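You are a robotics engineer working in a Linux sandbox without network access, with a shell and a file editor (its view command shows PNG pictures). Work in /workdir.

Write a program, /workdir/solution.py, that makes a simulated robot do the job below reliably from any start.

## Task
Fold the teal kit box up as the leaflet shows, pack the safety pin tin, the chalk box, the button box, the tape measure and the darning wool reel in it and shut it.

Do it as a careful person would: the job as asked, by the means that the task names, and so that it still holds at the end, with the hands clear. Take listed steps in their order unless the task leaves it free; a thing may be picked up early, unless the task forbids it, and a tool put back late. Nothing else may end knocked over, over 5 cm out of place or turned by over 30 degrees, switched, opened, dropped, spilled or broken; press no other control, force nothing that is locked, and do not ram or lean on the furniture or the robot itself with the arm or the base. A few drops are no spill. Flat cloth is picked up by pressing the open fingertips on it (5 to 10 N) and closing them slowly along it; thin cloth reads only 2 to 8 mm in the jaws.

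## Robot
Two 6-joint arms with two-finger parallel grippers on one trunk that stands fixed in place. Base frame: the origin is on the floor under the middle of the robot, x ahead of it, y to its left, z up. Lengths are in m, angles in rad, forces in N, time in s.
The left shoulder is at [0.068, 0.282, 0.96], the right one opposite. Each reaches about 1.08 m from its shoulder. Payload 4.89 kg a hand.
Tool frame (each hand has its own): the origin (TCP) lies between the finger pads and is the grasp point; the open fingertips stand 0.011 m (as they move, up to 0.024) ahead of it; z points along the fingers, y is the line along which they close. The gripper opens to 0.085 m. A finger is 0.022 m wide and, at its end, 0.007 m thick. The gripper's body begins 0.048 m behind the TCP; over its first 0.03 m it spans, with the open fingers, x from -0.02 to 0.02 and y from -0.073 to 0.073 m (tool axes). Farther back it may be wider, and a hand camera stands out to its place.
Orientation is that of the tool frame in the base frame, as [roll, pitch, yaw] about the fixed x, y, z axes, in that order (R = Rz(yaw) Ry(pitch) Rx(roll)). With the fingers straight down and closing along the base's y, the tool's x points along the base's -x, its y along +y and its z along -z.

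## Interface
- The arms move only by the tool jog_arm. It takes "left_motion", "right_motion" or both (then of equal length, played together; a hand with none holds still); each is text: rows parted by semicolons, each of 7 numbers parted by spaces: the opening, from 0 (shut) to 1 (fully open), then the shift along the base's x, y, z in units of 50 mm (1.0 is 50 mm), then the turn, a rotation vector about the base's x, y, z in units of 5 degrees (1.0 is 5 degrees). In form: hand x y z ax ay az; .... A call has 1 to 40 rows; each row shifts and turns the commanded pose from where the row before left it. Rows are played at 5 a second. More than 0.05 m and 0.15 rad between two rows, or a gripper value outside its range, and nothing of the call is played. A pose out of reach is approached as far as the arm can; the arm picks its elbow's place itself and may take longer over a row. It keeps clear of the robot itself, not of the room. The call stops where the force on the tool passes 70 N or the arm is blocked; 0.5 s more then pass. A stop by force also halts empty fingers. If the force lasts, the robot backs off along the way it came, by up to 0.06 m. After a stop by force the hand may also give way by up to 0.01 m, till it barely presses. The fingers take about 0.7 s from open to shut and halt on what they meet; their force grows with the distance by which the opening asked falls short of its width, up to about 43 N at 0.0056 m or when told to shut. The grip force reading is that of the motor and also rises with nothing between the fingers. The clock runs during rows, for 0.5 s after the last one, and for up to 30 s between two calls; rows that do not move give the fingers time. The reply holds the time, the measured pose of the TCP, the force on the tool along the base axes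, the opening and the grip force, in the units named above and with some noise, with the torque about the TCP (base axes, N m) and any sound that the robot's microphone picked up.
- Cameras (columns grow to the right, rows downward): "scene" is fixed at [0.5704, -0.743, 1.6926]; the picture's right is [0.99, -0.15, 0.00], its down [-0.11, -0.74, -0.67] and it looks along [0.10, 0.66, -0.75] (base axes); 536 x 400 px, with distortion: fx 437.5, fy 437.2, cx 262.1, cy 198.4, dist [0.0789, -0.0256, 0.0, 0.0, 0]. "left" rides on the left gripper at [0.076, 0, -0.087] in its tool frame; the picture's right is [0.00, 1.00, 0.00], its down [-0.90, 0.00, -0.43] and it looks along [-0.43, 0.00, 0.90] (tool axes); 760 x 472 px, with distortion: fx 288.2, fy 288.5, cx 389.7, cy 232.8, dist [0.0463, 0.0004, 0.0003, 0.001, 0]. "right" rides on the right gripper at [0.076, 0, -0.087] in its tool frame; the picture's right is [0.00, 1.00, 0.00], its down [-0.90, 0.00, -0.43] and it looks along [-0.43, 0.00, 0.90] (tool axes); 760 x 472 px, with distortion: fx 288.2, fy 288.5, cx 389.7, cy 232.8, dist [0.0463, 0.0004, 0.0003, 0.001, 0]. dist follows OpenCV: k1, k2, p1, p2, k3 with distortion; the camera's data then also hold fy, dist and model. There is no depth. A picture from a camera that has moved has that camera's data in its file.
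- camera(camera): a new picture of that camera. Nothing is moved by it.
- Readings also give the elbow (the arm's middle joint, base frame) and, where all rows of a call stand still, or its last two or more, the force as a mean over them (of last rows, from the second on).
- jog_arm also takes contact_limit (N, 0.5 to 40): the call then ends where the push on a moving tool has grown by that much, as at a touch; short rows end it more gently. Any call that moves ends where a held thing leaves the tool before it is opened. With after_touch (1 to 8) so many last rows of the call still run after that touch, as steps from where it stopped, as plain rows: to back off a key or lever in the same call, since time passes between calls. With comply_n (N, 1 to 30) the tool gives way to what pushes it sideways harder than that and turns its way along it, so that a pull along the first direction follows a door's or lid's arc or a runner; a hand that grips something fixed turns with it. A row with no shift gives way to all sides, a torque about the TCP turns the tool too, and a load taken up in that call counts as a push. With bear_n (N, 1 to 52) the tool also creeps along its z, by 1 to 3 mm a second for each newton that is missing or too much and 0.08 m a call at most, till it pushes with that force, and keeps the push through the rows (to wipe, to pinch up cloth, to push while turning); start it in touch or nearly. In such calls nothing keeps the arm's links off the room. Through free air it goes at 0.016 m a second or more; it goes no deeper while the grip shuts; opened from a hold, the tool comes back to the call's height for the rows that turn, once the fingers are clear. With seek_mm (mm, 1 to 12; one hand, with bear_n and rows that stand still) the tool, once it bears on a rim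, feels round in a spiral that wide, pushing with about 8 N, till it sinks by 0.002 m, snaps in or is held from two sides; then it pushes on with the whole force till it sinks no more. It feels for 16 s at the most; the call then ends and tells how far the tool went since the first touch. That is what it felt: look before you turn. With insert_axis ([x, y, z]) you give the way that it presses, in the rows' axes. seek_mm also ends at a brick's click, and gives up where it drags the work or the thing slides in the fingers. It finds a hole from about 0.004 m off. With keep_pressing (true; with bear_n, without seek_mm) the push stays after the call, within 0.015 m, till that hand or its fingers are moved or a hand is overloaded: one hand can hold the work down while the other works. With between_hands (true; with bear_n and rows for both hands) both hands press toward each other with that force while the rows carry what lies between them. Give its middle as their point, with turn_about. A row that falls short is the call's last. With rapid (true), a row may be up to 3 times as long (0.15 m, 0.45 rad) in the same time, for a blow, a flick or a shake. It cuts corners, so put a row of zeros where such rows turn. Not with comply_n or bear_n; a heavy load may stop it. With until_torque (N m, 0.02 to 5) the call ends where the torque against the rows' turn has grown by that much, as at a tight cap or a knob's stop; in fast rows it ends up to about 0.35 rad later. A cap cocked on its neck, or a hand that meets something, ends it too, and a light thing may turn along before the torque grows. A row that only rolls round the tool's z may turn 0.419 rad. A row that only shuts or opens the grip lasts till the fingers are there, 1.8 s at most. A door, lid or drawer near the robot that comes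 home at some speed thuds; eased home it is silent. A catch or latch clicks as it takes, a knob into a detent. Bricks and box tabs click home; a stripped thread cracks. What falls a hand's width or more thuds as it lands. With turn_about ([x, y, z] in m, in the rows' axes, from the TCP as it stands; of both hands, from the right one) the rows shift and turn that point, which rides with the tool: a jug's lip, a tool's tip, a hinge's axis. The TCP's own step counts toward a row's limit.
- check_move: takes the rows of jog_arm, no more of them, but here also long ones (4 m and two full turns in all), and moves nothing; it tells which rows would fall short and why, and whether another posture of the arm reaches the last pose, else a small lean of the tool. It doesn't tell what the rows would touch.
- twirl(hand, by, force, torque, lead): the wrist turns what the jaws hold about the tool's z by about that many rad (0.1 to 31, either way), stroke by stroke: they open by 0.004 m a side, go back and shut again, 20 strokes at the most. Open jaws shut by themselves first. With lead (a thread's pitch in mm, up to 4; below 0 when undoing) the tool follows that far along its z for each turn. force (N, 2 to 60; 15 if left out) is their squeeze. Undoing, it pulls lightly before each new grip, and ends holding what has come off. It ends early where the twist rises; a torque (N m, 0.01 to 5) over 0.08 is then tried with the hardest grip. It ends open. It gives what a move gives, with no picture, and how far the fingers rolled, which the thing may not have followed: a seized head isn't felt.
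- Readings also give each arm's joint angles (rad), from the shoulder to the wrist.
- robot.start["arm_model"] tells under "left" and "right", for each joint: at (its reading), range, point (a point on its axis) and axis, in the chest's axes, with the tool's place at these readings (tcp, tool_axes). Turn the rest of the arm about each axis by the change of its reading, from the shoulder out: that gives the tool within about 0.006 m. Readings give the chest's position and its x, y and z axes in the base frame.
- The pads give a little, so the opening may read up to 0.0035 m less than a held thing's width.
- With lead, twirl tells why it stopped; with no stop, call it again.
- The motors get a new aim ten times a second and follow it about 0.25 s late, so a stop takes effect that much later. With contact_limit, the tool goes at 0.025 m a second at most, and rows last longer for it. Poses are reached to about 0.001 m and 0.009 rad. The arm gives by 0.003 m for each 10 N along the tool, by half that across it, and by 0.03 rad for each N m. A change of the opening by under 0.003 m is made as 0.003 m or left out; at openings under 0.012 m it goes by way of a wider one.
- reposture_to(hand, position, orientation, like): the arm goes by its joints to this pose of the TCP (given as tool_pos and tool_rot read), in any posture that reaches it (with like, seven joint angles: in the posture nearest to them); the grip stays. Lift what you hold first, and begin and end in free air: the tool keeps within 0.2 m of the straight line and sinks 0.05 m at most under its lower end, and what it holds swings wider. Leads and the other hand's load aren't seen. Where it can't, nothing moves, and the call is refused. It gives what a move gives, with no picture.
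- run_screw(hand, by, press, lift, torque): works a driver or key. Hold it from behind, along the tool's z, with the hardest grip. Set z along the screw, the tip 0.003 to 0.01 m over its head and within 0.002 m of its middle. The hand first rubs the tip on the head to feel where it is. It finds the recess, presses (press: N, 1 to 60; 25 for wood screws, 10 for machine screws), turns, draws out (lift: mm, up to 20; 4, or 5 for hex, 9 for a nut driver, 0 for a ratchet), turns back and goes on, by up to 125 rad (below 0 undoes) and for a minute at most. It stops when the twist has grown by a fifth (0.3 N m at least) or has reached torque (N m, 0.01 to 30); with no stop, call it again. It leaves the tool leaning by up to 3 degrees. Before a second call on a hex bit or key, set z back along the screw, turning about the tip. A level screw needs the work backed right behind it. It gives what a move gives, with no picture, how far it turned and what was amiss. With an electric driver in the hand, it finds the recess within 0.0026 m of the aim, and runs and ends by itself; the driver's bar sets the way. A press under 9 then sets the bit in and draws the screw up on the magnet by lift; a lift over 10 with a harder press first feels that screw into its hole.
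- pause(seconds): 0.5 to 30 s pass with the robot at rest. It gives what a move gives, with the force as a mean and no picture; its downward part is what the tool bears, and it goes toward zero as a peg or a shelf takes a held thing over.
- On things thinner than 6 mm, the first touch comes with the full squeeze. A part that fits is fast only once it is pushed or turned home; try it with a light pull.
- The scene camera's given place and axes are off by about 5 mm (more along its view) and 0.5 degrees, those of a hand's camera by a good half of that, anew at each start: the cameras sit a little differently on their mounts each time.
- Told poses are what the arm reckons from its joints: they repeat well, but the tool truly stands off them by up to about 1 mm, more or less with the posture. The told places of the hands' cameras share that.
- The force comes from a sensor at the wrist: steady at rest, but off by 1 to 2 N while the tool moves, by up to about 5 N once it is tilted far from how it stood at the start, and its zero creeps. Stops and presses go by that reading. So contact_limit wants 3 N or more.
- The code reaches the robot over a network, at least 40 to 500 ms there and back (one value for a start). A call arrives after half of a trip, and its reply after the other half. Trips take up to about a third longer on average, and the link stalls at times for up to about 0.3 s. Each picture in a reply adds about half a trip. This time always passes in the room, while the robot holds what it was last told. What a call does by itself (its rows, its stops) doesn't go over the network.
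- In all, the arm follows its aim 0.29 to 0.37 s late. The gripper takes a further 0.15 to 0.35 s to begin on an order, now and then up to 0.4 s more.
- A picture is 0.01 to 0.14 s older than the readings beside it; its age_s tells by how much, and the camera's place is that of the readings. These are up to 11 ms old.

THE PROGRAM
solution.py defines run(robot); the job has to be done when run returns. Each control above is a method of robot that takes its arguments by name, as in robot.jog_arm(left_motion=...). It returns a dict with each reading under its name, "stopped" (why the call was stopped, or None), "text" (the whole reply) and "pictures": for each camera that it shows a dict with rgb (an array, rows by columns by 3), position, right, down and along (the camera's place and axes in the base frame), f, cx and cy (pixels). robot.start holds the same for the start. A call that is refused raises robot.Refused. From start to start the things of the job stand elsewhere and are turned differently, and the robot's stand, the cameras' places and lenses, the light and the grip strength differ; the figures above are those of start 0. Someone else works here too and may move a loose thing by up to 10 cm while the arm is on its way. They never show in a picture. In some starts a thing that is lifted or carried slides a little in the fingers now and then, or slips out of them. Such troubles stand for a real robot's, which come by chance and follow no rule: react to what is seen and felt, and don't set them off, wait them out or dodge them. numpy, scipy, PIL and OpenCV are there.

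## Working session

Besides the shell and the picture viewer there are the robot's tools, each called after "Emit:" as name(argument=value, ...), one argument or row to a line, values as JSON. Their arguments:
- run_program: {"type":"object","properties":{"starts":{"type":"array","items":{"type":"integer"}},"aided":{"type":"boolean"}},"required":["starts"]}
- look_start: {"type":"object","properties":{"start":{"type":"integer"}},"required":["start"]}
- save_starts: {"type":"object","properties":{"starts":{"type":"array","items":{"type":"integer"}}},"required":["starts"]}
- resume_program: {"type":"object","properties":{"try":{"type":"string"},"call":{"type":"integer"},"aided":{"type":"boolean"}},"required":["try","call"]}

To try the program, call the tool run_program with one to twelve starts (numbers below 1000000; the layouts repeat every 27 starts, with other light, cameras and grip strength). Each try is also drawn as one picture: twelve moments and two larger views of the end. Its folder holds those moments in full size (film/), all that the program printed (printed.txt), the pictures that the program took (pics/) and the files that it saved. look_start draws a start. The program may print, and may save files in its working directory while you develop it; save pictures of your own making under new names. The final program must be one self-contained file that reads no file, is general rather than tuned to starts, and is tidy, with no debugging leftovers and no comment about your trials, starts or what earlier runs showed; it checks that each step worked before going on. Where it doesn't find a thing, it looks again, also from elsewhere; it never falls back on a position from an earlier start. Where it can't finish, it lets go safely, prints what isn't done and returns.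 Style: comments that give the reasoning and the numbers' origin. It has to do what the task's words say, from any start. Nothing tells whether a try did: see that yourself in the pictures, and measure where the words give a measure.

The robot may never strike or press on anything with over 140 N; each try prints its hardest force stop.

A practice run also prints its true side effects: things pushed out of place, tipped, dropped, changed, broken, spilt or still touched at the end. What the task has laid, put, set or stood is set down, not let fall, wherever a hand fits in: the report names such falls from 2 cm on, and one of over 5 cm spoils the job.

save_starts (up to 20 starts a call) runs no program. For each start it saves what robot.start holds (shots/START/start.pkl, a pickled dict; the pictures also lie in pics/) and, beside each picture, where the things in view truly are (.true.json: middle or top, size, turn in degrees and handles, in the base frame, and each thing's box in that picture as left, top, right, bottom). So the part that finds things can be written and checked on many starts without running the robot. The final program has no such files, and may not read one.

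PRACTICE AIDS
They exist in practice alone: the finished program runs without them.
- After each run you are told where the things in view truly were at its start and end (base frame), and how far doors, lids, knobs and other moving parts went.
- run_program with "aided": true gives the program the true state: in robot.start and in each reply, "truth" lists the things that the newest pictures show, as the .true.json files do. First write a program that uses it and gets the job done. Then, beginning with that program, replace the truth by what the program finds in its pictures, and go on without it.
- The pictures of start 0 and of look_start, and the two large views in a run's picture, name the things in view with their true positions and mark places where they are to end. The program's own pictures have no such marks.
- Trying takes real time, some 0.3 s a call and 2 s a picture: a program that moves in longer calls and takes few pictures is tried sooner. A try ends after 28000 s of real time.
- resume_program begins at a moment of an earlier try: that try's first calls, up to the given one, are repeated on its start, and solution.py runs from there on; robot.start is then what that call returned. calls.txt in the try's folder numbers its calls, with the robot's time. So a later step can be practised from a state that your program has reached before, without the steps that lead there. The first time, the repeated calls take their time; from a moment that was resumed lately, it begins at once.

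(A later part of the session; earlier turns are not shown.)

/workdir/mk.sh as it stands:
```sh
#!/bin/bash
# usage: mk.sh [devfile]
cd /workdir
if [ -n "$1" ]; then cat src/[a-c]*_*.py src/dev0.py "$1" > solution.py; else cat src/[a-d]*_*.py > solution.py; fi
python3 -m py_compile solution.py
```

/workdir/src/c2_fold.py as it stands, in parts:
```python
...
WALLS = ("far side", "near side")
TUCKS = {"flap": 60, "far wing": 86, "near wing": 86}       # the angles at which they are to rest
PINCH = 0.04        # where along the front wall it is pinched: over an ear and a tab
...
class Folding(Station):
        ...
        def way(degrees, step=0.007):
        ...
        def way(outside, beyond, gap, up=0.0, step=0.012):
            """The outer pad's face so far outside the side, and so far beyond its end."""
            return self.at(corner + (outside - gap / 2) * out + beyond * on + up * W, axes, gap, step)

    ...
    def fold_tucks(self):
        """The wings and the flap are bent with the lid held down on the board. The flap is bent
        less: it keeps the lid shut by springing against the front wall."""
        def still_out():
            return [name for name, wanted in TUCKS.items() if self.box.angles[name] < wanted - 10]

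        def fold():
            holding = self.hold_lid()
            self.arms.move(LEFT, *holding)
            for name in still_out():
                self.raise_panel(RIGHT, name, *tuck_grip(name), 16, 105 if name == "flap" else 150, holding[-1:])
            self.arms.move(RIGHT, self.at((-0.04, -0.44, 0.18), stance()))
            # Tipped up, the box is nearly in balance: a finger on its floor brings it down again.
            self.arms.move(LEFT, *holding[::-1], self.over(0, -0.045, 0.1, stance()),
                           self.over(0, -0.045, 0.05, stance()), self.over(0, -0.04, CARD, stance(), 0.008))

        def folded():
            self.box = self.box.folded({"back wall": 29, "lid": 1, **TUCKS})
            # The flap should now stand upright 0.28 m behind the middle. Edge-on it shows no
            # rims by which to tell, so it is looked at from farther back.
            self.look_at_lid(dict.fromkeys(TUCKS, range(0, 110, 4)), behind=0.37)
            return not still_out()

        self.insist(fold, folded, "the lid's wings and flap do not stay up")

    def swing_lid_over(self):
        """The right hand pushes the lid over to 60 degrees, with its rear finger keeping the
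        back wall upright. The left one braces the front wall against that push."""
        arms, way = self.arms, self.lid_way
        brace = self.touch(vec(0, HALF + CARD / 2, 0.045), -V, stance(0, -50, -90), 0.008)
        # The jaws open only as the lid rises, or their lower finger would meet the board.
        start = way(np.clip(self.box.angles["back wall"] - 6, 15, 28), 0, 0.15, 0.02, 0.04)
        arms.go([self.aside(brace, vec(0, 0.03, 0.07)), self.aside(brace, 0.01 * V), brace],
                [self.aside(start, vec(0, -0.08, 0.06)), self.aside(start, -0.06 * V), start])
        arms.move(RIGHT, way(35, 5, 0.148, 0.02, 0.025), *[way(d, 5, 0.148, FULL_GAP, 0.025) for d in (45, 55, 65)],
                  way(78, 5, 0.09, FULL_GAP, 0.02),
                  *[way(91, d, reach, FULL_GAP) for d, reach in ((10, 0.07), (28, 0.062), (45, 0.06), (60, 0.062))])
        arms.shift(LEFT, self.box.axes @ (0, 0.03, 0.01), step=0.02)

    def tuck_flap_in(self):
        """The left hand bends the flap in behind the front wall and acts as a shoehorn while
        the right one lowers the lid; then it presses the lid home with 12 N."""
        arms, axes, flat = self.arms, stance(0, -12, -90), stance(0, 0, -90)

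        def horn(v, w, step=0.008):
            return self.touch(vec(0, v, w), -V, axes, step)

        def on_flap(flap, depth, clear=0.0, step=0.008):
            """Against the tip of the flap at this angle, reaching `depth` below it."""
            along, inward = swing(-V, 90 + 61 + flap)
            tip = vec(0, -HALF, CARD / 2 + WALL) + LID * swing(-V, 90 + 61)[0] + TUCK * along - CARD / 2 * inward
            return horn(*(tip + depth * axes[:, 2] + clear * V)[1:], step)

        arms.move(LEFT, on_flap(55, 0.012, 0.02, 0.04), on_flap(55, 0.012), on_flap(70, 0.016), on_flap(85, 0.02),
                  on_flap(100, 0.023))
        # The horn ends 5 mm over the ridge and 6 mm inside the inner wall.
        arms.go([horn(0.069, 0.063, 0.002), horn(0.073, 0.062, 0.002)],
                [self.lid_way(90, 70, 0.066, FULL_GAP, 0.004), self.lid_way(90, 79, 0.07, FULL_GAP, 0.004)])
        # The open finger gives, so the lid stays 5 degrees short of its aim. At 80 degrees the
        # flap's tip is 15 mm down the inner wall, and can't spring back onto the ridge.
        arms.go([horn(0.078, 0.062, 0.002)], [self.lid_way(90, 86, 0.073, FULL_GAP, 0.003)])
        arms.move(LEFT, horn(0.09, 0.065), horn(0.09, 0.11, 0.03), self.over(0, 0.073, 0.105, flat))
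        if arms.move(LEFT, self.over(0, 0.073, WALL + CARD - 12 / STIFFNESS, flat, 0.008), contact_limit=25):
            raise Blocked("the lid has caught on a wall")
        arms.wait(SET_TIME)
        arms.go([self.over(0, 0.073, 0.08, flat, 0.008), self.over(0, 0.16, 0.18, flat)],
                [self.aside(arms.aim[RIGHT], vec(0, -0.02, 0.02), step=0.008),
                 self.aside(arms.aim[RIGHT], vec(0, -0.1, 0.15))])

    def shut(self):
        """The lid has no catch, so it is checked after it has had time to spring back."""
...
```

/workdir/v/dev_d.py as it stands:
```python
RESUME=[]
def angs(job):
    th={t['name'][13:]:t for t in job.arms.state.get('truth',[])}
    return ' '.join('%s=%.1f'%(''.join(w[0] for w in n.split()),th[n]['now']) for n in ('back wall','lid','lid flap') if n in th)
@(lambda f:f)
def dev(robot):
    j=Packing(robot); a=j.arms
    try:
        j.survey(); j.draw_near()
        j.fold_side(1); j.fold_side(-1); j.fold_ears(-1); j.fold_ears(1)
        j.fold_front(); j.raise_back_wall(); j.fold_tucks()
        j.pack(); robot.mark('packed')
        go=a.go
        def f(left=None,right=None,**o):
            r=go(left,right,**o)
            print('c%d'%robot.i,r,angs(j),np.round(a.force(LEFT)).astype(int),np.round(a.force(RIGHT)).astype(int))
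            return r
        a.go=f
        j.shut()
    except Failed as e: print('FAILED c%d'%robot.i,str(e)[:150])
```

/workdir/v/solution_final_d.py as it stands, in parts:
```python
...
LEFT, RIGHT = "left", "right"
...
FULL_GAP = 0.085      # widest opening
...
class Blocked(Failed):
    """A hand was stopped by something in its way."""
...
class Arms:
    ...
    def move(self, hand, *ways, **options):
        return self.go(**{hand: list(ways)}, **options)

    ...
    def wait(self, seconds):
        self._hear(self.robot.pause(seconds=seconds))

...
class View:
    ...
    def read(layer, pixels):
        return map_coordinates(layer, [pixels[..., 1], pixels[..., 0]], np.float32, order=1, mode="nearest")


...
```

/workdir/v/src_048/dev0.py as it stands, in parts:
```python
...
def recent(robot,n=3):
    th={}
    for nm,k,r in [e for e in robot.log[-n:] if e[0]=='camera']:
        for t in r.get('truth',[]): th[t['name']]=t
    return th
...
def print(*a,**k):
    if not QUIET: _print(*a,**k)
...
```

```bash
cd /workdir && python3 - <<'E'
p='src/c2_fold.py'
s=open(p).read()
def rep(a,b):
    global s
    assert s.count(a)==1,a
    s=s.replace(a,b)
rep('''TUCKS = {"flap": 60, "far wing": 86, "near wing": 86}''','''TUCKS = {"flap": 60, "far wing": 89, "near wing": 89}''')
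rep('''        less: it keeps the lid shut by springing against the front wall."""
        def still_out():
            return [name for name, wanted in TUCKS.items() if self.box.angles[name] < wanted - 10]
''','''        less: it keeps the lid shut by springing against the front wall. A wing has 1.5 mm of
        play and meets its side 15 mm from its crease, so under 85 degrees it lands on that side."""
        def still_out():
            return [name for name in TUCKS if self.box.angles[name] < (50 if name == "flap" else 85)]
''')
rep('105 if name == "flap" else 150','105 if name == "flap" else 157')
rep('''                  way(78, 5, 0.09, FULL_GAP, 0.02),
                  *[way(91, d, reach, FULL_GAP) for d, reach in ((10, 0.07), (28, 0.062), (45, 0.06), (60, 0.062))])
''','''                  way(78, 5, 0.09, FULL_GAP, 0.02), way(91, 10, 0.07, FULL_GAP), way(91, 28, 0.062, FULL_GAP))
        # The wings go in from 35 degrees on; a free lid takes under 10 N.
        if arms.move(RIGHT, way(91, 45, 0.06, FULL_GAP, 0.005), way(91, 60, 0.062, FULL_GAP, 0.005), contact_limit=20):
            raise Blocked("a wing has caught on its side")
''')
rep('raise Blocked("the lid has caught on a wall")','raise Blocked("the flap has caught on the ridge")')
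open(p,'w').write(s)
p='v/dev_d.py'
s=open(p).read()
s=s.replace("j.fold_tucks()\n","j.fold_tucks()\n        print('c%d'%robot.i,{n:round(j.box.angles[n],1) for n in TUCKS},[t['now'] for t in recent(robot).values() if 'wing' in t['name']])\n")
s=s.replace("        j.shut()\n","        j.shut()\n        for _ in range(2): a.wait(30); print('later',angs(j))\n")
open(p,'w').write(s)
E
awk 'length>120' src/c2_fold.py | wc -l; ./mk.sh v/dev_d.py
```

```text
0
```

Emit:
run_program(
  starts=[423,8,19],
  aided=true,
)

```text
start 423: the program ran to its end; ended at 672 s after 337 calls; force stops 0; side effects: none; picture: runs/064_start423/film.png
truly, at the start (base frame, m): teal kit box middle [0.715, 0.031, 0.91], turned 180.0 degrees; safety pin tin middle [0.715, 0.325, 0.918], turned -86.0 degrees; teal kit box inside top [0.715, 0.03, 0.912], turned 180.0 degrees; chalk box middle [0.63, 0.325, 0.917], turned -93.0 degrees; button box middle [0.67, -0.405, 0.918], turned -85.0 degrees; tape measure middle [0.8, 0.325, 0.918], turned -90.0 degrees; darning wool reel middle [0.77, -0.405, 0.919], turned -90.0 degrees; teal kit box right lid wing middle [0.612, -0.193, 0.91], turned to 0.0 degrees (shut 90.0, open 0.0); teal kit box right front ear middle [0.602, 0.144, 0.91], turned to -0.0 degrees (shut 90.0, open 0.0); teal kit box right back ear middle [0.602, -0.081, 0.91], turned to 0.0 degrees (shut 90.0, open 0.0); teal kit box lid middle [0.715, -0.19, 0.91], turned to 0.0 degrees (shut 90.0, open 0.0); teal kit box lid flap middle [0.715, -0.293, 0.91], turned to 0.0 degrees (shut 90.0, open 0.0); teal kit box inner wall middle [0.715, 0.204, 0.91], turned to -0.0 degrees (shut 90.0, open 0.0); teal kit box wall top middle [0.715, 0.175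, 0.91], turned to -0.0 degrees (shut 90.0, open 0.0); teal kit box back wall middle [0.715, -0.082, 0.91], turned to -0.0 degrees (shut 90.0, open 0.0); teal kit box front wall middle [0.715, 0.145, 0.91], turned to -0.0 degrees (shut 90.0, open 0.0)
truly, at the end (base frame, m): teal kit box middle [0.678, 0.03, 0.91], turned -179.0 degrees; teal kit box wall top middle [0.676, 0.114, 0.963], turned to 94.6 degrees (shut 90.0, open 0.0); teal kit box front wall middle [0.676, 0.117, 0.937], turned to 89.5 degrees (shut 90.0, open 0.0); teal kit box right front ear middle [0.619, 0.112, 0.937], turned to 89.6 degrees (shut 90.0, open 0.0); teal kit box lid flap middle [0.676, 0.105, 0.941], turned to 86.9 degrees (shut 90.0, open 0.0); teal kit box inner wall middle [0.676, 0.11, 0.937], turned to 84.8 degrees (shut 90.0, open 0.0); teal kit box back wall middle [0.68, -0.058, 0.937], turned to 87.6 degrees (shut 90.0, open 0.0); teal kit box lid middle [0.678, 0.023, 0.963], turned to 92.6 degrees (shut 90.0, open 0.0); teal kit box right back ear middle [0.622, -0.055, 0.937], turned to 89.5 degrees (shut 90.0, open 0.0); teal kit box right lid wing middle [0.595, 0.024, 0.942], turned to 89.2 degrees (shut 90.0, open 0.0); teal kit box right side middle [0.591, 0.028, 0.937], turned to 89.8 degrees (shut 90.0, open 0.0); teal kit box left lid wing middle [0.76, 0.028, 0.942], turned to 89.7 degrees (shut 90.0, open 0.0); teal kit box left side middle [0.764, 0.032, 0.937], turned to 89.8 degrees (shut 90.0, open 0.0); black project board middle [0.717, -0.04, 0.904], turned -90.0 degrees; leaflet middle [1.004, 0.05, 1.037], turned -89.0 degrees; clothes brush middle [0.91, 0.46, 0.918], turned -176.0 degrees
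truly, parts that move: teal kit box right lid wing turns from 90 (shut) to 0 (open) degrees: 0 at the start, 0 to 154.5 on the way, 89.2 at the end; teal kit box right front ear turns from 90 (shut) to 0 (open) degrees: -0 at the start, -48.1 to 147.6 on the way, 89.6 at the end; teal kit box right back ear turns from 90 (shut) to 0 (open) degrees: 0 at the start, -48 to 146.5 on the way, 89.5 at the end; teal kit box lid turns from 90 (shut) to 0 (open) degrees: 0 at the start, 0 to 92.6 on the way, 92.6 at the end; teal kit box lid flap turns from 90 (shut) to 0 (open) degrees: 0 at the start, 0 to 106.5 on the way, 86.9 at the end; teal kit box inner wall turns from 90 (shut) to 0 (open) degrees: -0 at the start, -0 to 109.3 on the way, 84.8 at the end; teal kit box wall top turns from 90 (shut) to 0 (open) degrees: -0 at the start, -0 to 97.9 on the way, 94.6 at the end; teal kit box back wall turns from 90 (shut) to 0 (open) degrees: -0 at the start, -0 to 90.5 on the way, 87.6 at the end
c151 {'flap': np.float64(58.8), 'far wing': np.float64(89.6), 'near wing': np.float64(89.6)} [89.3]
== call 317 packed
c318 False l=5.3 lf=59.4 [0 0 0] [0 0 0]
c321 False l=5.5 lf=59.4 [-1  3  2] [0 0 1]
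c322 False bw=90.5 l=30.1 [-1  2  1] [ 1 -1  4]
c323 False bw=90.5 l=58.9 [-1  4  2] [ 1 -4  3]
c324 False bw=90.5 l=58.9 [-1  1  1] [1 0 4]
c325 False bw=90.3 l=59.0 lf=99.1 [0 1 2] [ 1 -1  3]
c326 False bw=90.5 l=74.3 lf=106.5 [0 2 1] [ 0 -2  4]
c327 False bw=90.5 l=81.5 lf=96.0 [0 2 1] [ 0 -2  5]
c328 False bw=89.0 l=85.0 lf=93.3 [-1  0  0] [ 0 -1  2]
c329 False bw=87.6 l=92.6 lf=87.0 [-1  0  8] [ 1 -2  1]
c331 False bw=87.6 lf=86.9 [0 0 1] [0 0 0]
c333 False bw=87.6 l=92.6 lf=86.9 [0 0 0] [ 0 -1  0]
later bw=87.6 l=92.6 lf=86.9
later bw=87.6 l=92.6 lf=86.9
== call 337 end

start 8: the program ran to its end; ended at 748 s after 342 calls; force stops 0; side effects: none; picture: runs/064_start8/film.png
truly, at the start (base frame, m): teal kit box middle [0.765, 0.082, 0.91], turned 180.0 degrees; safety pin tin middle [0.765, 0.375, 0.918], turned -86.0 degrees; teal kit box inside top [0.765, 0.08, 0.912], turned 180.0 degrees; chalk box middle [0.68, 0.375, 0.917], turned -93.0 degrees; button box middle [0.72, -0.355, 0.918], turned -85.0 degrees; tape measure middle [0.85, 0.375, 0.918], turned -90.0 degrees; darning wool reel middle [0.82, -0.355, 0.919], turned -90.0 degrees; teal kit box right back ear middle [0.652, -0.031, 0.91], turned to 0.0 degrees (shut 90.0, open 0.0); teal kit box right lid wing middle [0.662, -0.143, 0.91], turned to 0.0 degrees (shut 90.0, open 0.0); teal kit box right side middle [0.652, 0.082, 0.91], turned to -0.0 degrees (shut 90.0, open 0.0); teal kit box right front ear middle [0.652, 0.194, 0.91], turned to -0.0 degrees (shut 90.0, open 0.0); teal kit box lid middle [0.765, -0.14, 0.91], turned to 0.0 degrees (shut 90.0, open 0.0); teal kit box back wall middle [0.765, -0.032, 0.91], turned to -0.0 degrees (shut 90.0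, open 0.0); black project board middle [0.765, 0.01, 0.904], turned -90.0 degrees; teal kit box lid flap middle [0.765, -0.243, 0.91], turned to 0.0 degrees (shut 90.0, open 0.0); teal kit box inner wall middle [0.765, 0.254, 0.91], turned to -0.0 degrees (shut 90.0, open 0.0)
truly, at the end (base frame, m): teal kit box middle [0.728, 0.081, 0.91], turned -179.0 degrees; teal kit box wall top middle [0.726, 0.165, 0.963], turned to 93.3 degrees (shut 90.0, open 0.0); teal kit box front wall middle [0.726, 0.168, 0.937], turned to 89.5 degrees (shut 90.0, open 0.0); teal kit box lid flap middle [0.727, 0.157, 0.941], turned to 87.0 degrees (shut 90.0, open 0.0); teal kit box right front ear middle [0.669, 0.164, 0.937], turned to 89.6 degrees (shut 90.0, open 0.0); teal kit box inner wall middle [0.726, 0.161, 0.937], turned to 86.1 degrees (shut 90.0, open 0.0); teal kit box back wall middle [0.729, -0.006, 0.937], turned to 87.6 degrees (shut 90.0, open 0.0); teal kit box right back ear middle [0.672, -0.003, 0.937], turned to 89.5 degrees (shut 90.0, open 0.0); teal kit box lid middle [0.728, 0.074, 0.963], turned to 92.5 degrees (shut 90.0, open 0.0); teal kit box right lid wing middle [0.646, 0.076, 0.943], turned to 89.4 degrees (shut 90.0, open 0.0); teal kit box right side middle [0.641, 0.08, 0.937], turned to 89.6 degrees (shut 90.0, open 0.0); teal kit box left lid wing middle [0.81, 0.079, 0.943], turned to 89.8 degrees (shut 90.0, open 0.0); teal kit box left side middle [0.814, 0.083, 0.937], turned to 89.6 degrees (shut 90.0, open 0.0); black project board middle [0.767, 0.01, 0.904], turned -90.0 degrees; leaflet middle [1.069, 0.099, 1.037], turned -97.0 degrees; clothes brush middle [0.96, 0.51, 0.918], turned -176.0 degrees
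truly, parts that move: teal kit box right back ear turns from 90 (shut) to 0 (open) degrees: 0 at the start, -47.2 to 145.1 on the way, 89.5 at the end; teal kit box right lid wing turns from 90 (shut) to 0 (open) degrees: 0 at the start, 0 to 153.6 on the way, 89.4 at the end; teal kit box right side turns from 90 (shut) to 0 (open) degrees: -0 at the start, -0 to 151.8 on the way, 89.6 at the end; teal kit box right front ear turns from 90 (shut) to 0 (open) degrees: -0 at the start, -47.3 to 147.8 on the way, 89.6 at the end; teal kit box lid turns from 90 (shut) to 0 (open) degrees: 0 at the start, -0.8 to 92.5 on the way, 92.5 at the end; teal kit box back wall turns from 90 (shut) to 0 (open) degrees: -0 at the start, -0 to 90.5 on the way, 87.6 at the end; teal kit box lid flap turns from 90 (shut) to 0 (open) degrees: 0 at the start, 0 to 105.8 on the way, 87 at the end; teal kit box inner wall turns from 90 (shut) to 0 (open) degrees: -0 at the start, -0 to 106.9 on the way, 86.1 at the end
c153 {'flap': np.float64(58.4), 'far wing': np.float64(89.9), 'near wing': np.float64(89.9)} [89.4]
== call 322 packed
c323 False l=-0.7 lf=59.5 [0 0 1] [0 0 0]
c326 False l=-0.8 lf=59.5 [ 1 -1  2] [-2  2 -3]
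c327 False bw=90.5 l=28.7 [ 1 -2  2] [-3  2  0]
c328 False bw=90.5 l=59.0 [1 0 2] [-2  0 -1]
c329 False bw=90.5 l=58.7 [ 2 -2  2] [-2  1 -1]
c330 False bw=90.3 l=59.0 lf=97.7 [1 1 1] [-3  1 -2]
c331 False bw=90.5 l=74.3 lf=105.8 [0 1 1] [-1 -1  2]
c332 False bw=90.5 l=81.3 lf=96.1 [0 0 1] [-2 -1  2]
c333 False bw=90.5 l=83.0 lf=95.3 [0 0 1] [-1 -1  1]
c334 False bw=88.0 l=92.1 lf=87.4 [-2  0  9] [-2  0 -1]
c336 False bw=87.6 lf=87.0 [ 0 -1  0] [-1  1 -1]
c338 False bw=87.6 l=92.5 lf=87.0 [0 0 0] [0 0 0]
later bw=87.6 l=92.5 lf=87.0
later bw=87.6 l=92.5 lf=87.0
== call 342 end

start 19: the program ran to its end; ended at 782 s after 339 calls; force stops 0; side effects: none; picture: runs/064_start19/film.png
truly, at the start (base frame, m): teal kit box middle [0.715, 0.031, 0.91], turned 180.0 degrees; safety pin tin middle [0.715, 0.325, 0.918], turned -86.0 degrees; teal kit box inside top [0.715, 0.03, 0.912], turned 180.0 degrees; chalk box middle [0.63, 0.325, 0.917], turned -93.0 degrees; button box middle [0.67, -0.405, 0.918], turned -85.0 degrees; tape measure middle [0.8, 0.325, 0.918], turned -90.0 degrees; darning wool reel middle [0.77, -0.405, 0.919], turned -90.0 degrees; teal kit box right lid wing middle [0.612, -0.193, 0.91], turned to 0.0 degrees (shut 90.0, open 0.0); teal kit box right back ear middle [0.602, -0.081, 0.91], turned to 0.0 degrees (shut 90.0, open 0.0); teal kit box right front ear middle [0.602, 0.144, 0.91], turned to -0.0 degrees (shut 90.0, open 0.0); teal kit box lid middle [0.715, -0.19, 0.91], turned to 0.0 degrees (shut 90.0, open 0.0); teal kit box back wall middle [0.715, -0.082, 0.91], turned to -0.0 degrees (shut 90.0, open 0.0); teal kit box right side middle [0.602, 0.031, 0.91], turned to -0.0 degrees (shut 90.0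, open 0.0); teal kit box lid flap middle [0.715, -0.293, 0.91], turned to 0.0 degrees (shut 90.0, open 0.0); black project board middle [0.715, -0.04, 0.904], turned -90.0 degrees; teal kit box inner wall middle [0.715, 0.204, 0.91], turned to -0.0 degrees (shut 90.0, open 0.0)
truly, at the end (base frame, m): teal kit box middle [0.681, 0.031, 0.91], turned -179.0 degrees; teal kit box wall top middle [0.68, 0.115, 0.963], turned to 94.8 degrees (shut 90.0, open 0.0); teal kit box front wall middle [0.68, 0.118, 0.937], turned to 89.5 degrees (shut 90.0, open 0.0); teal kit box lid flap middle [0.68, 0.107, 0.941], turned to 86.9 degrees (shut 90.0, open 0.0); teal kit box right front ear middle [0.623, 0.114, 0.937], turned to 89.6 degrees (shut 90.0, open 0.0); teal kit box inner wall middle [0.68, 0.111, 0.937], turned to 84.6 degrees (shut 90.0, open 0.0); teal kit box back wall middle [0.683, -0.056, 0.937], turned to 87.6 degrees (shut 90.0, open 0.0); teal kit box lid middle [0.681, 0.024, 0.963], turned to 92.6 degrees (shut 90.0, open 0.0); teal kit box right back ear middle [0.625, -0.053, 0.937], turned to 89.5 degrees (shut 90.0, open 0.0); teal kit box right lid wing middle [0.599, 0.026, 0.943], turned to 89.6 degrees (shut 90.0, open 0.0); teal kit box right side middle [0.595, 0.03, 0.937], turned to 89.8 degrees (shut 90.0, open 0.0); teal kit box left lid wing middle [0.763, 0.029, 0.943], turned to 90.6 degrees (shut 90.0, open 0.0); teal kit box left side middle [0.768, 0.033, 0.937], turned to 89.8 degrees (shut 90.0, open 0.0); black project board middle [0.717, -0.041, 0.904], turned -90.0 degrees; leaflet middle [1.01, 0.058, 1.037], turned -85.0 degrees; clothes brush middle [0.91, 0.46, 0.918], turned -176.0 degrees
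truly, parts that move: teal kit box right lid wing turns from 90 (shut) to 0 (open) degrees: 0 at the start, 0 to 153.8 on the way, 89.6 at the end; teal kit box right back ear turns from 90 (shut) to 0 (open) degrees: 0 at the start, -51.6 to 144.4 on the way, 89.5 at the end; teal kit box right front ear turns from 90 (shut) to 0 (open) degrees: -0 at the start, -51.6 to 146.9 on the way, 89.6 at the end; teal kit box lid turns from 90 (shut) to 0 (open) degrees: 0 at the start, -0.1 to 92.6 on the way, 92.6 at the end; teal kit box back wall turns from 90 (shut) to 0 (open) degrees: -0 at the start, -0 to 90.5 on the way, 87.6 at the end; teal kit box right side turns from 90 (shut) to 0 (open) degrees: -0 at the start, -0 to 152.9 on the way, 89.8 at the end; teal kit box lid flap turns from 90 (shut) to 0 (open) degrees: 0 at the start, -0.1 to 105.6 on the way, 86.9 at the end; teal kit box inner wall turns from 90 (shut) to 0 (open) degrees: -0 at the start, -0 to 109.2 on the way, 84.6 at the end
c153 {'flap': np.float64(59.5), 'far wing': np.float64(90.8), 'near wing': np.float64(89.9)} [89.7]
== call 319 packed
c320 False l=3.7 lf=60.1 [0 1 1] [-1  0  0]
c323 False l=3.7 lf=60.1 [0 2 1] [-2  2  4]
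c324 False bw=90.5 l=29.1 [0 1 1] [1 1 7]
c325 False bw=90.5 l=58.7 [-1  3  1] [-1 -1  3]
c326 False bw=90.5 l=58.8 [0 0 0] [-1  0  4]
c327 False bw=90.3 l=59.0 lf=98.3 [0 2 2] [0 0 4]
c328 False bw=90.5 l=74.4 lf=104.7 [-1  2  1] [-1 -1  6]
c329 False bw=90.5 l=82.5 lf=95.6 [0 1 1] [-1  0  5]
c330 False bw=90.2 l=83.6 lf=94.9 [0 0 1] [0 1 3]
c331 False bw=87.6 l=92.6 lf=87.0 [-1  1  9] [0 1 2]
c333 False bw=87.6 l=92.6 lf=86.9 [1 0 0] [-1  2  2]
c335 False bw=87.6 l=92.6 lf=86.9 [0 0 1] [0 0 0]
later bw=87.6 l=92.6 lf=86.9
later bw=87.6 l=92.6 lf=86.9
== call 339 end
```

```bash
cd /workdir && ./mk.sh && cp solution.py v/solution_final_e.py && md5sum solution.py
```

```text
7e0ec3c8af5f49aeb92c9bc731b5c6dc  solution.py
```

Emit:
run_program(
  starts=[541,544,546,547,549,552,554,555,558,560,562,565],
)

```text
start 541: the program ran to its end; ended at 699 s after 341 calls; force stops 0; side effects: none; picture: runs/065_start541/film.png
truly, at the start (base frame, m): teal kit box middle [0.765, -0.019, 0.91], turned 180.0 degrees; safety pin tin middle [0.765, 0.275, 0.918], turned -86.0 degrees; teal kit box inside top [0.765, -0.02, 0.912], turned 180.0 degrees; chalk box middle [0.68, 0.275, 0.917], turned -93.0 degrees; button box middle [0.72, -0.455, 0.918], turned -85.0 degrees; tape measure middle [0.85, 0.275, 0.918], turned -90.0 degrees; darning wool reel middle [0.82, -0.455, 0.919], turned -90.0 degrees; teal kit box right back ear middle [0.652, -0.131, 0.91], turned to 0.0 degrees (shut 90.0, open 0.0); teal kit box right lid wing middle [0.662, -0.243, 0.91], turned to 0.0 degrees (shut 90.0, open 0.0); teal kit box right side middle [0.652, -0.019, 0.91], turned to -0.0 degrees (shut 90.0, open 0.0); teal kit box lid middle [0.765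, -0.24, 0.91], turned to 0.0 degrees (shut 90.0, open 0.0); teal kit box back wall middle [0.765, -0.132, 0.91], turned to -0.0 degrees (shut 90.0, open 0.0); teal kit box right front ear middle [0.652, 0.094, 0.91], turned to -0.0 degrees (shut 90.0, open 0.0); black project board middle [0.765, -0.09, 0.904], turned -90.0 degrees; teal kit box lid flap middle [0.765, -0.343, 0.91], turned to 0.0 degrees (shut 90.0, open 0.0); teal kit box wall top middle [0.765, 0.125, 0.91], turned to -0.0 degrees (shut 90.0, open 0.0)
truly, at the end (base frame, m): teal kit box middle [0.729, -0.02, 0.91], turned -180.0 degrees; teal kit box wall top middle [0.728, 0.064, 0.963], turned to 93.8 degrees (shut 90.0, open 0.0); teal kit box front wall middle [0.728, 0.067, 0.937], turned to 89.5 degrees (shut 90.0, open 0.0); teal kit box lid flap middle [0.729, 0.056, 0.941], turned to 86.8 degrees (shut 90.0, open 0.0); teal kit box right front ear middle [0.671, 0.063, 0.937], turned to 89.6 degrees (shut 90.0, open 0.0); teal kit box inner wall middle [0.729, 0.06, 0.937], turned to 85.8 degrees (shut 90.0, open 0.0); teal kit box back wall middle [0.729, -0.108, 0.937], turned to 87.6 degrees (shut 90.0, open 0.0); teal kit box lid middle [0.729, -0.027, 0.963], turned to 92.6 degrees (shut 90.0, open 0.0); teal kit box right back ear middle [0.672, -0.104, 0.937], turned to 89.5 degrees (shut 90.0, open 0.0); teal kit box right lid wing middle [0.647, -0.024, 0.943], turned to 90.1 degrees (shut 90.0, open 0.0); teal kit box right side middle [0.642, -0.02, 0.937], turned to 89.7 degrees (shut 90.0, open 0.0); teal kit box left lid wing middle [0.811, -0.023, 0.943], turned to 89.6 degrees (shut 90.0, open 0.0); teal kit box left side middle [0.816, -0.019, 0.937], turned to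 89.7 degrees (shut 90.0, open 0.0); black project board middle [0.767, -0.09, 0.904], turned -90.0 degrees; leaflet middle [1.071, 0.018, 1.037], turned -85.0 degrees; clothes brush middle [0.96, 0.41, 0.918], turned -176.0 degrees
truly, parts that move: teal kit box right back ear turns from 90 (shut) to 0 (open) degrees: 0 at the start, -43.6 to 145.8 on the way, 89.5 at the end; teal kit box right lid wing turns from 90 (shut) to 0 (open) degrees: 0 at the start, 0 to 155.6 on the way, 90.1 at the end; teal kit box right side turns from 90 (shut) to 0 (open) degrees: -0 at the start, -0 to 150.8 on the way, 89.7 at the end; teal kit box lid turns from 90 (shut) to 0 (open) degrees: 0 at the start, -0.1 to 92.6 on the way, 92.6 at the end; teal kit box back wall turns from 90 (shut) to 0 (open) degrees: -0 at the start, -0 to 90.5 on the way, 87.6 at the end; teal kit box right front ear turns from 90 (shut) to 0 (open) degrees: -0 at the start, -43.6 to 147 on the way, 89.6 at the end; teal kit box lid flap turns from 90 (shut) to 0 (open) degrees: 0 at the start, 0 to 106 on the way, 86.8 at the end; teal kit box wall top turns from 90 (shut) to 0 (open) degrees: -0 at the start, -0 to 97.4 on the way, 93.8 at the end
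The box is folded, packed and shut.

start 544: the program ran to its end; ended at 710 s after 334 calls; force stops 0; side effects: none; picture: runs/065_start544/film.png
truly, at the start (base frame, m): teal kit box middle [0.715, 0.031, 0.91], turned 180.0 degrees; safety pin tin middle [0.715, 0.325, 0.918], turned -86.0 degrees; teal kit box inside top [0.715, 0.03, 0.912], turned 180.0 degrees; chalk box middle [0.63, 0.325, 0.917], turned -93.0 degrees; button box middle [0.67, -0.405, 0.918], turned -85.0 degrees; tape measure middle [0.8, 0.325, 0.918], turned -90.0 degrees; darning wool reel middle [0.77, -0.405, 0.919], turned -90.0 degrees; teal kit box right front ear middle [0.602, 0.144, 0.91], turned to -0.0 degrees (shut 90.0, open 0.0); teal kit box right lid wing middle [0.612, -0.193, 0.91], turned to 0.0 degrees (shut 90.0, open 0.0); teal kit box right side middle [0.602, 0.031, 0.91], turned to -0.0 degrees (shut 90.0, open 0.0); teal kit box right back ear middle [0.602, -0.081, 0.91], turned to 0.0 degrees (shut 90.0, open 0.0); teal kit box inner wall middle [0.715, 0.204, 0.91], turned to -0.0 degrees (shut 90.0, open 0.0); teal kit box wall top middle [0.715, 0.175, 0.91], turned to -0.0 degrees (shut 90.0, open 0.0); teal kit box front wall middle [0.715, 0.145, 0.91], turned to -0.0 degrees (shut 90.0, open 0.0); teal kit box lid middle [0.715, -0.19, 0.91], turned to 0.0 degrees (shut 90.0, open 0.0); teal kit box lid flap middle [0.715, -0.293, 0.91], turned to 0.0 degrees (shut 90.0, open 0.0)
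truly, at the end (base frame, m): teal kit box middle [0.679, 0.029, 0.91], turned -179.0 degrees; teal kit box wall top middle [0.677, 0.113, 0.963], turned to 94.4 degrees (shut 90.0, open 0.0); teal kit box front wall middle [0.677, 0.116, 0.937], turned to 89.5 degrees (shut 90.0, open 0.0); teal kit box right front ear middle [0.62, 0.111, 0.937], turned to 89.6 degrees (shut 90.0, open 0.0); teal kit box lid flap middle [0.677, 0.104, 0.941], turned to 87.1 degrees (shut 90.0, open 0.0); teal kit box inner wall middle [0.677, 0.109, 0.937], turned to 84.8 degrees (shut 90.0, open 0.0); teal kit box back wall middle [0.68, -0.059, 0.937], turned to 87.6 degrees (shut 90.0, open 0.0); teal kit box right back ear middle [0.623, -0.055, 0.937], turned to 89.5 degrees (shut 90.0, open 0.0); teal kit box lid middle [0.679, 0.022, 0.963], turned to 92.6 degrees (shut 90.0, open 0.0); teal kit box right lid wing middle [0.597, 0.024, 0.943], turned to 89.3 degrees (shut 90.0, open 0.0); teal kit box right side middle [0.592, 0.027, 0.937], turned to 90.1 degrees (shut 90.0, open 0.0); teal kit box left lid wing middle [0.761, 0.027, 0.943], turned to 90.6 degrees (shut 90.0, open 0.0); teal kit box left side middle [0.765, 0.031, 0.937], turned to 89.7 degrees (shut 90.0, open 0.0); black project board middle [0.717, -0.04, 0.904], turned -90.0 degrees; leaflet middle [0.992, 0.032, 1.037], turned -90.0 degrees; clothes brush middle [0.91, 0.46, 0.918], turned -176.0 degrees
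truly, parts that move: teal kit box right front ear turns from 90 (shut) to 0 (open) degrees: -0 at the start, -52.4 to 147.4 on the way, 89.6 at the end; teal kit box right lid wing turns from 90 (shut) to 0 (open) degrees: 0 at the start, 0 to 152.9 on the way, 89.3 at the end; teal kit box right side turns from 90 (shut) to 0 (open) degrees: -0 at the start, -0 to 153.1 on the way, 90.1 at the end; teal kit box right back ear turns from 90 (shut) to 0 (open) degrees: 0 at the start, -52.3 to 148.1 on the way, 89.5 at the end; teal kit box inner wall turns from 90 (shut) to 0 (open) degrees: -0 at the start, -0 to 108.9 on the way, 84.8 at the end; teal kit box wall top turns from 90 (shut) to 0 (open) degrees: -0 at the start, -0 to 96.9 on the way, 94.4 at the end; teal kit box front wall turns from 90 (shut) to 0 (open) degrees: -0 at the start, -0 to 90.5 on the way, 89.5 at the end; teal kit box lid turns from 90 (shut) to 0 (open) degrees: 0 at the start, 0 to 92.6 on the way, 92.6 at the end
The box is folded, packed and shut.

start 546: the program ran to its end; ended at 675 s after 379 calls; force stops 0; side effects: none; picture: runs/065_start546/film.png
truly, at the start (base frame, m): teal kit box middle [0.715, 0.032, 0.91], turned 180.0 degrees; safety pin tin middle [0.715, 0.325, 0.918], turned -86.0 degrees; teal kit box inside top [0.715, 0.03, 0.912], turned 180.0 degrees; chalk box middle [0.63, 0.325, 0.917], turned -93.0 degrees; button box middle [0.67, -0.405, 0.918], turned -85.0 degrees; tape measure middle [0.8, 0.325, 0.918], turned -90.0 degrees; darning wool reel middle [0.77, -0.405, 0.919], turned -90.0 degrees; teal kit box right lid wing middle [0.612, -0.193, 0.91], turned to 0.0 degrees (shut 90.0, open 0.0); teal kit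 box right back ear middle [0.602, -0.081, 0.91], turned to 0.0 degrees (shut 90.0, open 0.0); teal kit box right front ear middle [0.602, 0.144, 0.91], turned to -0.0 degrees (shut 90.0, open 0.0); teal kit box right side middle [0.602, 0.032, 0.91], turned to -0.0 degrees (shut 90.0, open 0.0); teal kit box inner wall middle [0.715, 0.204, 0.91], turned to -0.0 degrees (shut 90.0, open 0.0); teal kit box wall top middle [0.715, 0.175, 0.91], turned to -0.0 degrees (shut 90.0, open 0.0); teal kit box front wall middle [0.715, 0.145, 0.91], turned to -0.0 degrees (shut 90.0, open 0.0); teal kit box lid middle [0.715, -0.19, 0.91], turned to 0.0 degrees (shut 90.0, open 0.0); teal kit box back wall middle [0.715, -0.082, 0.91], turned to -0.0 degrees (shut 90.0, open 0.0)
truly, at the end (base frame, m): teal kit box middle [0.676, 0.032, 0.91], turned -179.0 degrees; teal kit box wall top middle [0.675, 0.116, 0.963], turned to 94.6 degrees (shut 90.0, open 0.0); teal kit box front wall middle [0.675, 0.119, 0.937], turned to 89.5 degrees (shut 90.0, open 0.0); teal kit box right front ear middle [0.617, 0.114, 0.937], turned to 89.6 degrees (shut 90.0, open 0.0); teal kit box lid flap middle [0.675, 0.107, 0.941], turned to 86.8 degrees (shut 90.0, open 0.0); teal kit box inner wall middle [0.675, 0.112, 0.937], turned to 84.9 degrees (shut 90.0, open 0.0); teal kit box back wall middle [0.678, -0.056, 0.937], turned to 87.6 degrees (shut 90.0, open 0.0); teal kit box lid middle [0.676, 0.025, 0.963], turned to 92.6 degrees (shut 90.0, open 0.0); teal kit box right back ear middle [0.621, -0.052, 0.937], turned to 89.5 degrees (shut 90.0, open 0.0); teal kit box right lid wing middle [0.594, 0.027, 0.943], turned to 89.1 degrees (shut 90.0, open 0.0); teal kit box right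 side middle [0.59, 0.03, 0.937], turned to 89.8 degrees (shut 90.0, open 0.0); teal kit box left side middle [0.763, 0.034, 0.937], turned to 89.8 degrees (shut 90.0, open 0.0); black project board middle [0.717, -0.04, 0.904], turned -90.0 degrees; leaflet middle [1.012, -0.017, 1.037], turned -94.0 degrees; clothes brush middle [0.91, 0.46, 0.918], turned -176.0 degrees
truly, parts that move: teal kit box right lid wing turns from 90 (shut) to 0 (open) degrees: 0 at the start, 0 to 154 on the way, 89.1 at the end; teal kit box right back ear turns from 90 (shut) to 0 (open) degrees: 0 at the start, -47.9 to 147.5 on the way, 89.5 at the end; teal kit box right front ear turns from 90 (shut) to 0 (open) degrees: -0 at the start, -47.9 to 146.7 on the way, 89.6 at the end; teal kit box right side turns from 90 (shut) to 0 (open) degrees: -0 at the start, -0 to 151.9 on the way, 89.8 at the end; teal kit box inner wall turns from 90 (shut) to 0 (open) degrees: -0 at the start, -0 to 110.3 on the way, 84.9 at the end; teal kit box wall top turns from 90 (shut) to 0 (open) degrees: -0 at the start, -0 to 97.9 on the way, 94.6 at the end; teal kit box front wall turns from 90 (shut) to 0 (open) degrees: -0 at the start, -0 to 90.8 on the way, 89.5 at the end; teal kit box lid turns from 90 (shut) to 0 (open) degrees: 0 at the start, -0.1 to 92.6 on the way, 92.6 at the end
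The box is folded, packed and shut.

start 547: the program ran to its end; ended at 612 s after 337 calls; force stops 0; side effects: none; picture: runs/065_start547/film.png
truly, at the start (base frame, m): teal kit box middle [0.715, 0.032, 0.91], turned 180.0 degrees; safety pin tin middle [0.715, 0.325, 0.918], turned -86.0 degrees; teal kit box inside top [0.715, 0.03, 0.912], turned 180.0 degrees; chalk box middle [0.63, 0.325, 0.917], turned -93.0 degrees; button box middle [0.67, -0.405, 0.918], turned -85.0 degrees; tape measure middle [0.8, 0.325, 0.918], turned -90.0 degrees; darning wool reel middle [0.77, -0.405, 0.919], turned -90.0 degrees; teal kit box right lid wing middle [0.612, -0.193, 0.91], turned to 0.0 degrees (shut 90.0, open 0.0); teal kit box right back ear middle [0.602, -0.081, 0.91], turned to 0.0 degrees (shut 90.0, open 0.0); teal kit box lid middle [0.715, -0.19, 0.91], turned to 0.0 degrees (shut 90.0, open 0.0); teal kit box lid flap middle [0.715, -0.293, 0.91], turned to 0.0 degrees (shut 90.0, open 0.0); teal kit box back wall middle [0.715, -0.082, 0.91], turned to -0.0 degrees (shut 90.0, open 0.0); teal kit box right side middle [0.602, 0.032, 0.91], turned to -0.0 degrees (shut 90.0, open 0.0); teal kit box right front ear middle [0.602, 0.144, 0.91], turned to -0.0 degrees (shut 90.0, open 0.0); black project board middle [0.715, -0.04, 0.904], turned -90.0 degrees; teal kit box left lid wing middle [0.818, -0.193, 0.91], turned to 0.0 degrees (shut 90.0, open 0.0)
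truly, at the end (base frame, m): teal kit box middle [0.675, 0.029, 0.91], turned -179.0 degrees; teal kit box wall top middle [0.673, 0.112, 0.963], turned to 93.5 degrees (shut 90.0, open 0.0); teal kit box front wall middle [0.673, 0.115, 0.937], turned to 89.5 degrees (shut 90.0, open 0.0); teal kit box right front ear middle [0.616, 0.11, 0.937], turned to 89.6 degrees (shut 90.0, open 0.0); teal kit box lid flap middle [0.673, 0.104, 0.941], turned to 87.1 degrees (shut 90.0, open 0.0); teal kit box inner wall middle [0.673, 0.108, 0.937], turned to 85.7 degrees (shut 90.0, open 0.0); teal kit box back wall middle [0.678, -0.059, 0.937], turned to 87.6 degrees (shut 90.0, open 0.0); teal kit box lid middle [0.675, 0.021, 0.963], turned to 92.6 degrees (shut 90.0, open 0.0); teal kit box right back ear middle [0.62, -0.056, 0.937], turned to 89.5 degrees (shut 90.0, open 0.0); teal kit box right lid wing middle [0.593, 0.023, 0.943], turned to 88.7 degrees (shut 90.0, open 0.0); teal kit box right side middle [0.589, 0.026, 0.937], turned to 89.6 degrees (shut 90.0, open 0.0); teal kit box left lid wing middle [0.757, 0.027, 0.943], turned to 90.4 degrees (shut 90.0, open 0.0); teal kit box left side middle [0.762, 0.031, 0.937], turned to 89.6 degrees (shut 90.0, open 0.0); black project board middle [0.717, -0.04, 0.904], turned -90.0 degrees; leaflet middle [0.988, 0.013, 1.037], turned -92.0 degrees; clothes brush middle [0.91, 0.46, 0.918], turned -176.0 degrees
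truly, parts that move: teal kit box right lid wing turns from 90 (shut) to 0 (open) degrees: 0 at the start, 0 to 153.6 on the way, 88.7 at the end; teal kit box right back ear turns from 90 (shut) to 0 (open) degrees: 0 at the start, -46.6 to 146.7 on the way, 89.5 at the end; teal kit box lid turns from 90 (shut) to 0 (open) degrees: 0 at the start, 0 to 92.6 on the way, 92.6 at the end; teal kit box lid flap turns from 90 (shut) to 0 (open) degrees: 0 at the start, 0 to 106 on the way, 87.1 at the end; teal kit box back wall turns from 90 (shut) to 0 (open) degrees: -0 at the start, -0.1 to 90.5 on the way, 87.6 at the end; teal kit box right side turns from 90 (shut) to 0 (open) degrees: -0 at the start, -0 to 151.6 on the way, 89.6 at the end; teal kit box right front ear turns from 90 (shut) to 0 (open) degrees: -0 at the start, -46.7 to 147.5 on the way, 89.6 at the end; teal kit box left lid wing turns from 90 (shut) to 0 (open) degrees: 0 at the start, 0 to 156.7 on the way, 90.4 at the end
The box is folded, packed and shut.

start 549: the program ran to its end; ended at 715 s after 337 calls; force stops 0; side effects: none; picture: runs/065_start549/film.png
truly, at the start (base frame, m): teal kit box middle [0.765, 0.082, 0.91], turned 180.0 degrees; safety pin tin middle [0.765, 0.375, 0.918], turned -86.0 degrees; teal kit box inside top [0.765, 0.08, 0.912], turned 180.0 degrees; chalk box middle [0.68, 0.375, 0.917], turned -93.0 degrees; button box middle [0.72, -0.355, 0.918], turned -85.0 degrees; tape measure middle [0.85, 0.375, 0.918], turned -90.0 degrees; darning wool reel middle [0.82, -0.355, 0.919], turned -90.0 degrees; teal kit box right lid wing middle [0.662, -0.143, 0.91], turned to 0.0 degrees (shut 90.0, open 0.0); teal kit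 box right back ear middle [0.652, -0.031, 0.91], turned to 0.0 degrees (shut 90.0, open 0.0); teal kit box right front ear middle [0.652, 0.194, 0.91], turned to -0.0 degrees (shut 90.0, open 0.0); teal kit box lid middle [0.765, -0.14, 0.91], turned to 0.0 degrees (shut 90.0, open 0.0); teal kit box right side middle [0.652, 0.082, 0.91], turned to -0.0 degrees (shut 90.0, open 0.0); teal kit box back wall middle [0.765, -0.032, 0.91], turned to -0.0 degrees (shut 90.0, open 0.0); teal kit box lid flap middle [0.765, -0.243, 0.91], turned to 0.0 degrees (shut 90.0, open 0.0); black project board middle [0.765, 0.01, 0.904], turned -90.0 degrees; teal kit box inner wall middle [0.765, 0.254, 0.91], turned to -0.0 degrees (shut 90.0, open 0.0)
truly, at the end (base frame, m): teal kit box middle [0.729, 0.084, 0.91], turned -179.0 degrees; teal kit box wall top middle [0.728, 0.167, 0.963], turned to 94.7 degrees (shut 90.0, open 0.0); teal kit box front wall middle [0.728, 0.17, 0.937], turned to 89.5 degrees (shut 90.0, open 0.0); teal kit box lid flap middle [0.728, 0.159, 0.941], turned to 85.9 degrees (shut 90.0, open 0.0); teal kit box right front ear middle [0.671, 0.166, 0.937], turned to 89.6 degrees (shut 90.0, open 0.0); teal kit box inner wall middle [0.728, 0.164, 0.937], turned to 85.7 degrees (shut 90.0, open 0.0); teal kit box back wall middle [0.731, -0.004, 0.937], turned to 87.6 degrees (shut 90.0, open 0.0); teal kit box lid middle [0.729, 0.076, 0.963], turned to 92.6 degrees (shut 90.0, open 0.0); teal kit box right back ear middle [0.673, -0.001, 0.937], turned to 89.5 degrees (shut 90.0, open 0.0); teal kit box right lid wing middle [0.647, 0.078, 0.943], turned to 89.4 degrees (shut 90.0, open 0.0); teal kit box right side middle [0.643, 0.082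, 0.937], turned to 89.8 degrees (shut 90.0, open 0.0); teal kit box left lid wing middle [0.811, 0.081, 0.943], turned to 90.0 degrees (shut 90.0, open 0.0); teal kit box left side middle [0.816, 0.085, 0.937], turned to 89.8 degrees (shut 90.0, open 0.0); black project board middle [0.767, 0.01, 0.904], turned -90.0 degrees; leaflet middle [1.064, 0.061, 1.037], turned -85.0 degrees; clothes brush middle [0.96, 0.51, 0.918], turned -176.0 degrees
truly, parts that move: teal kit box right lid wing turns from 90 (shut) to 0 (open) degrees: 0 at the start, 0 to 153.8 on the way, 89.4 at the end; teal kit box right back ear turns from 90 (shut) to 0 (open) degrees: 0 at the start, -49.6 to 146.9 on the way, 89.5 at the end; teal kit box right front ear turns from 90 (shut) to 0 (open) degrees: -0 at the start, -49.7 to 147.5 on the way, 89.6 at the end; teal kit box lid turns from 90 (shut) to 0 (open) degrees: 0 at the start, -0.1 to 92.6 on the way, 92.6 at the end; teal kit box right side turns from 90 (shut) to 0 (open) degrees: -0 at the start, -0 to 152.4 on the way, 89.8 at the end; teal kit box back wall turns from 90 (shut) to 0 (open) degrees: -0 at the start, -0 to 90.5 on the way, 87.6 at the end; teal kit box lid flap turns from 90 (shut) to 0 (open) degrees: 0 at the start, 0 to 107.2 on the way, 85.9 at the end; teal kit box inner wall turns from 90 (shut) to 0 (open) degrees: -0 at the start, -0 to 109.7 on the way, 85.7 at the end
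The box is folded, packed and shut.

start 552: the program ran to its end; ended at 635 s after 337 calls; force stops 0; side effects: none; picture: runs/065_start552/film.png
truly, at the start (base frame, m): teal kit box middle [0.715, 0.031, 0.91], turned 180.0 degrees; safety pin tin middle [0.715, 0.325, 0.918], turned -86.0 degrees; teal kit box inside top [0.715, 0.03, 0.912], turned 180.0 degrees; chalk box middle [0.63, 0.325, 0.917], turned -93.0 degrees; button box middle [0.67, -0.405, 0.918], turned -85.0 degrees; tape measure middle [0.8, 0.325, 0.918], turned -90.0 degrees; darning wool reel middle [0.77, -0.405, 0.919], turned -90.0 degrees; teal kit box right front ear middle [0.602, 0.144, 0.91], turned to -0.0 degrees (shut 90.0, open 0.0); teal kit box inner wall middle [0.715, 0.204, 0.91], turned to -0.0 degrees (shut 90.0, open 0.0); teal kit box right lid wing middle [0.612, -0.193, 0.91], turned to 0.0 degrees (shut 90.0, open 0.0); teal kit box wall top middle [0.715, 0.175, 0.91], turned to -0.0 degrees (shut 90.0, open 0.0); teal kit box front wall middle [0.715, 0.145, 0.91], turned to -0.0 degrees (shut 90.0, open 0.0); teal kit box right back ear middle [0.602, -0.081, 0.91], turned to 0.0 degrees (shut 90.0, open 0.0); teal kit box right side middle [0.602, 0.031, 0.91], turned to -0.0 degrees (shut 90.0, open 0.0); teal kit box lid middle [0.715, -0.19, 0.91], turned to 0.0 degrees (shut 90.0, open 0.0); teal kit box lid flap middle [0.715, -0.293, 0.91], turned to 0.0 degrees (shut 90.0, open 0.0)
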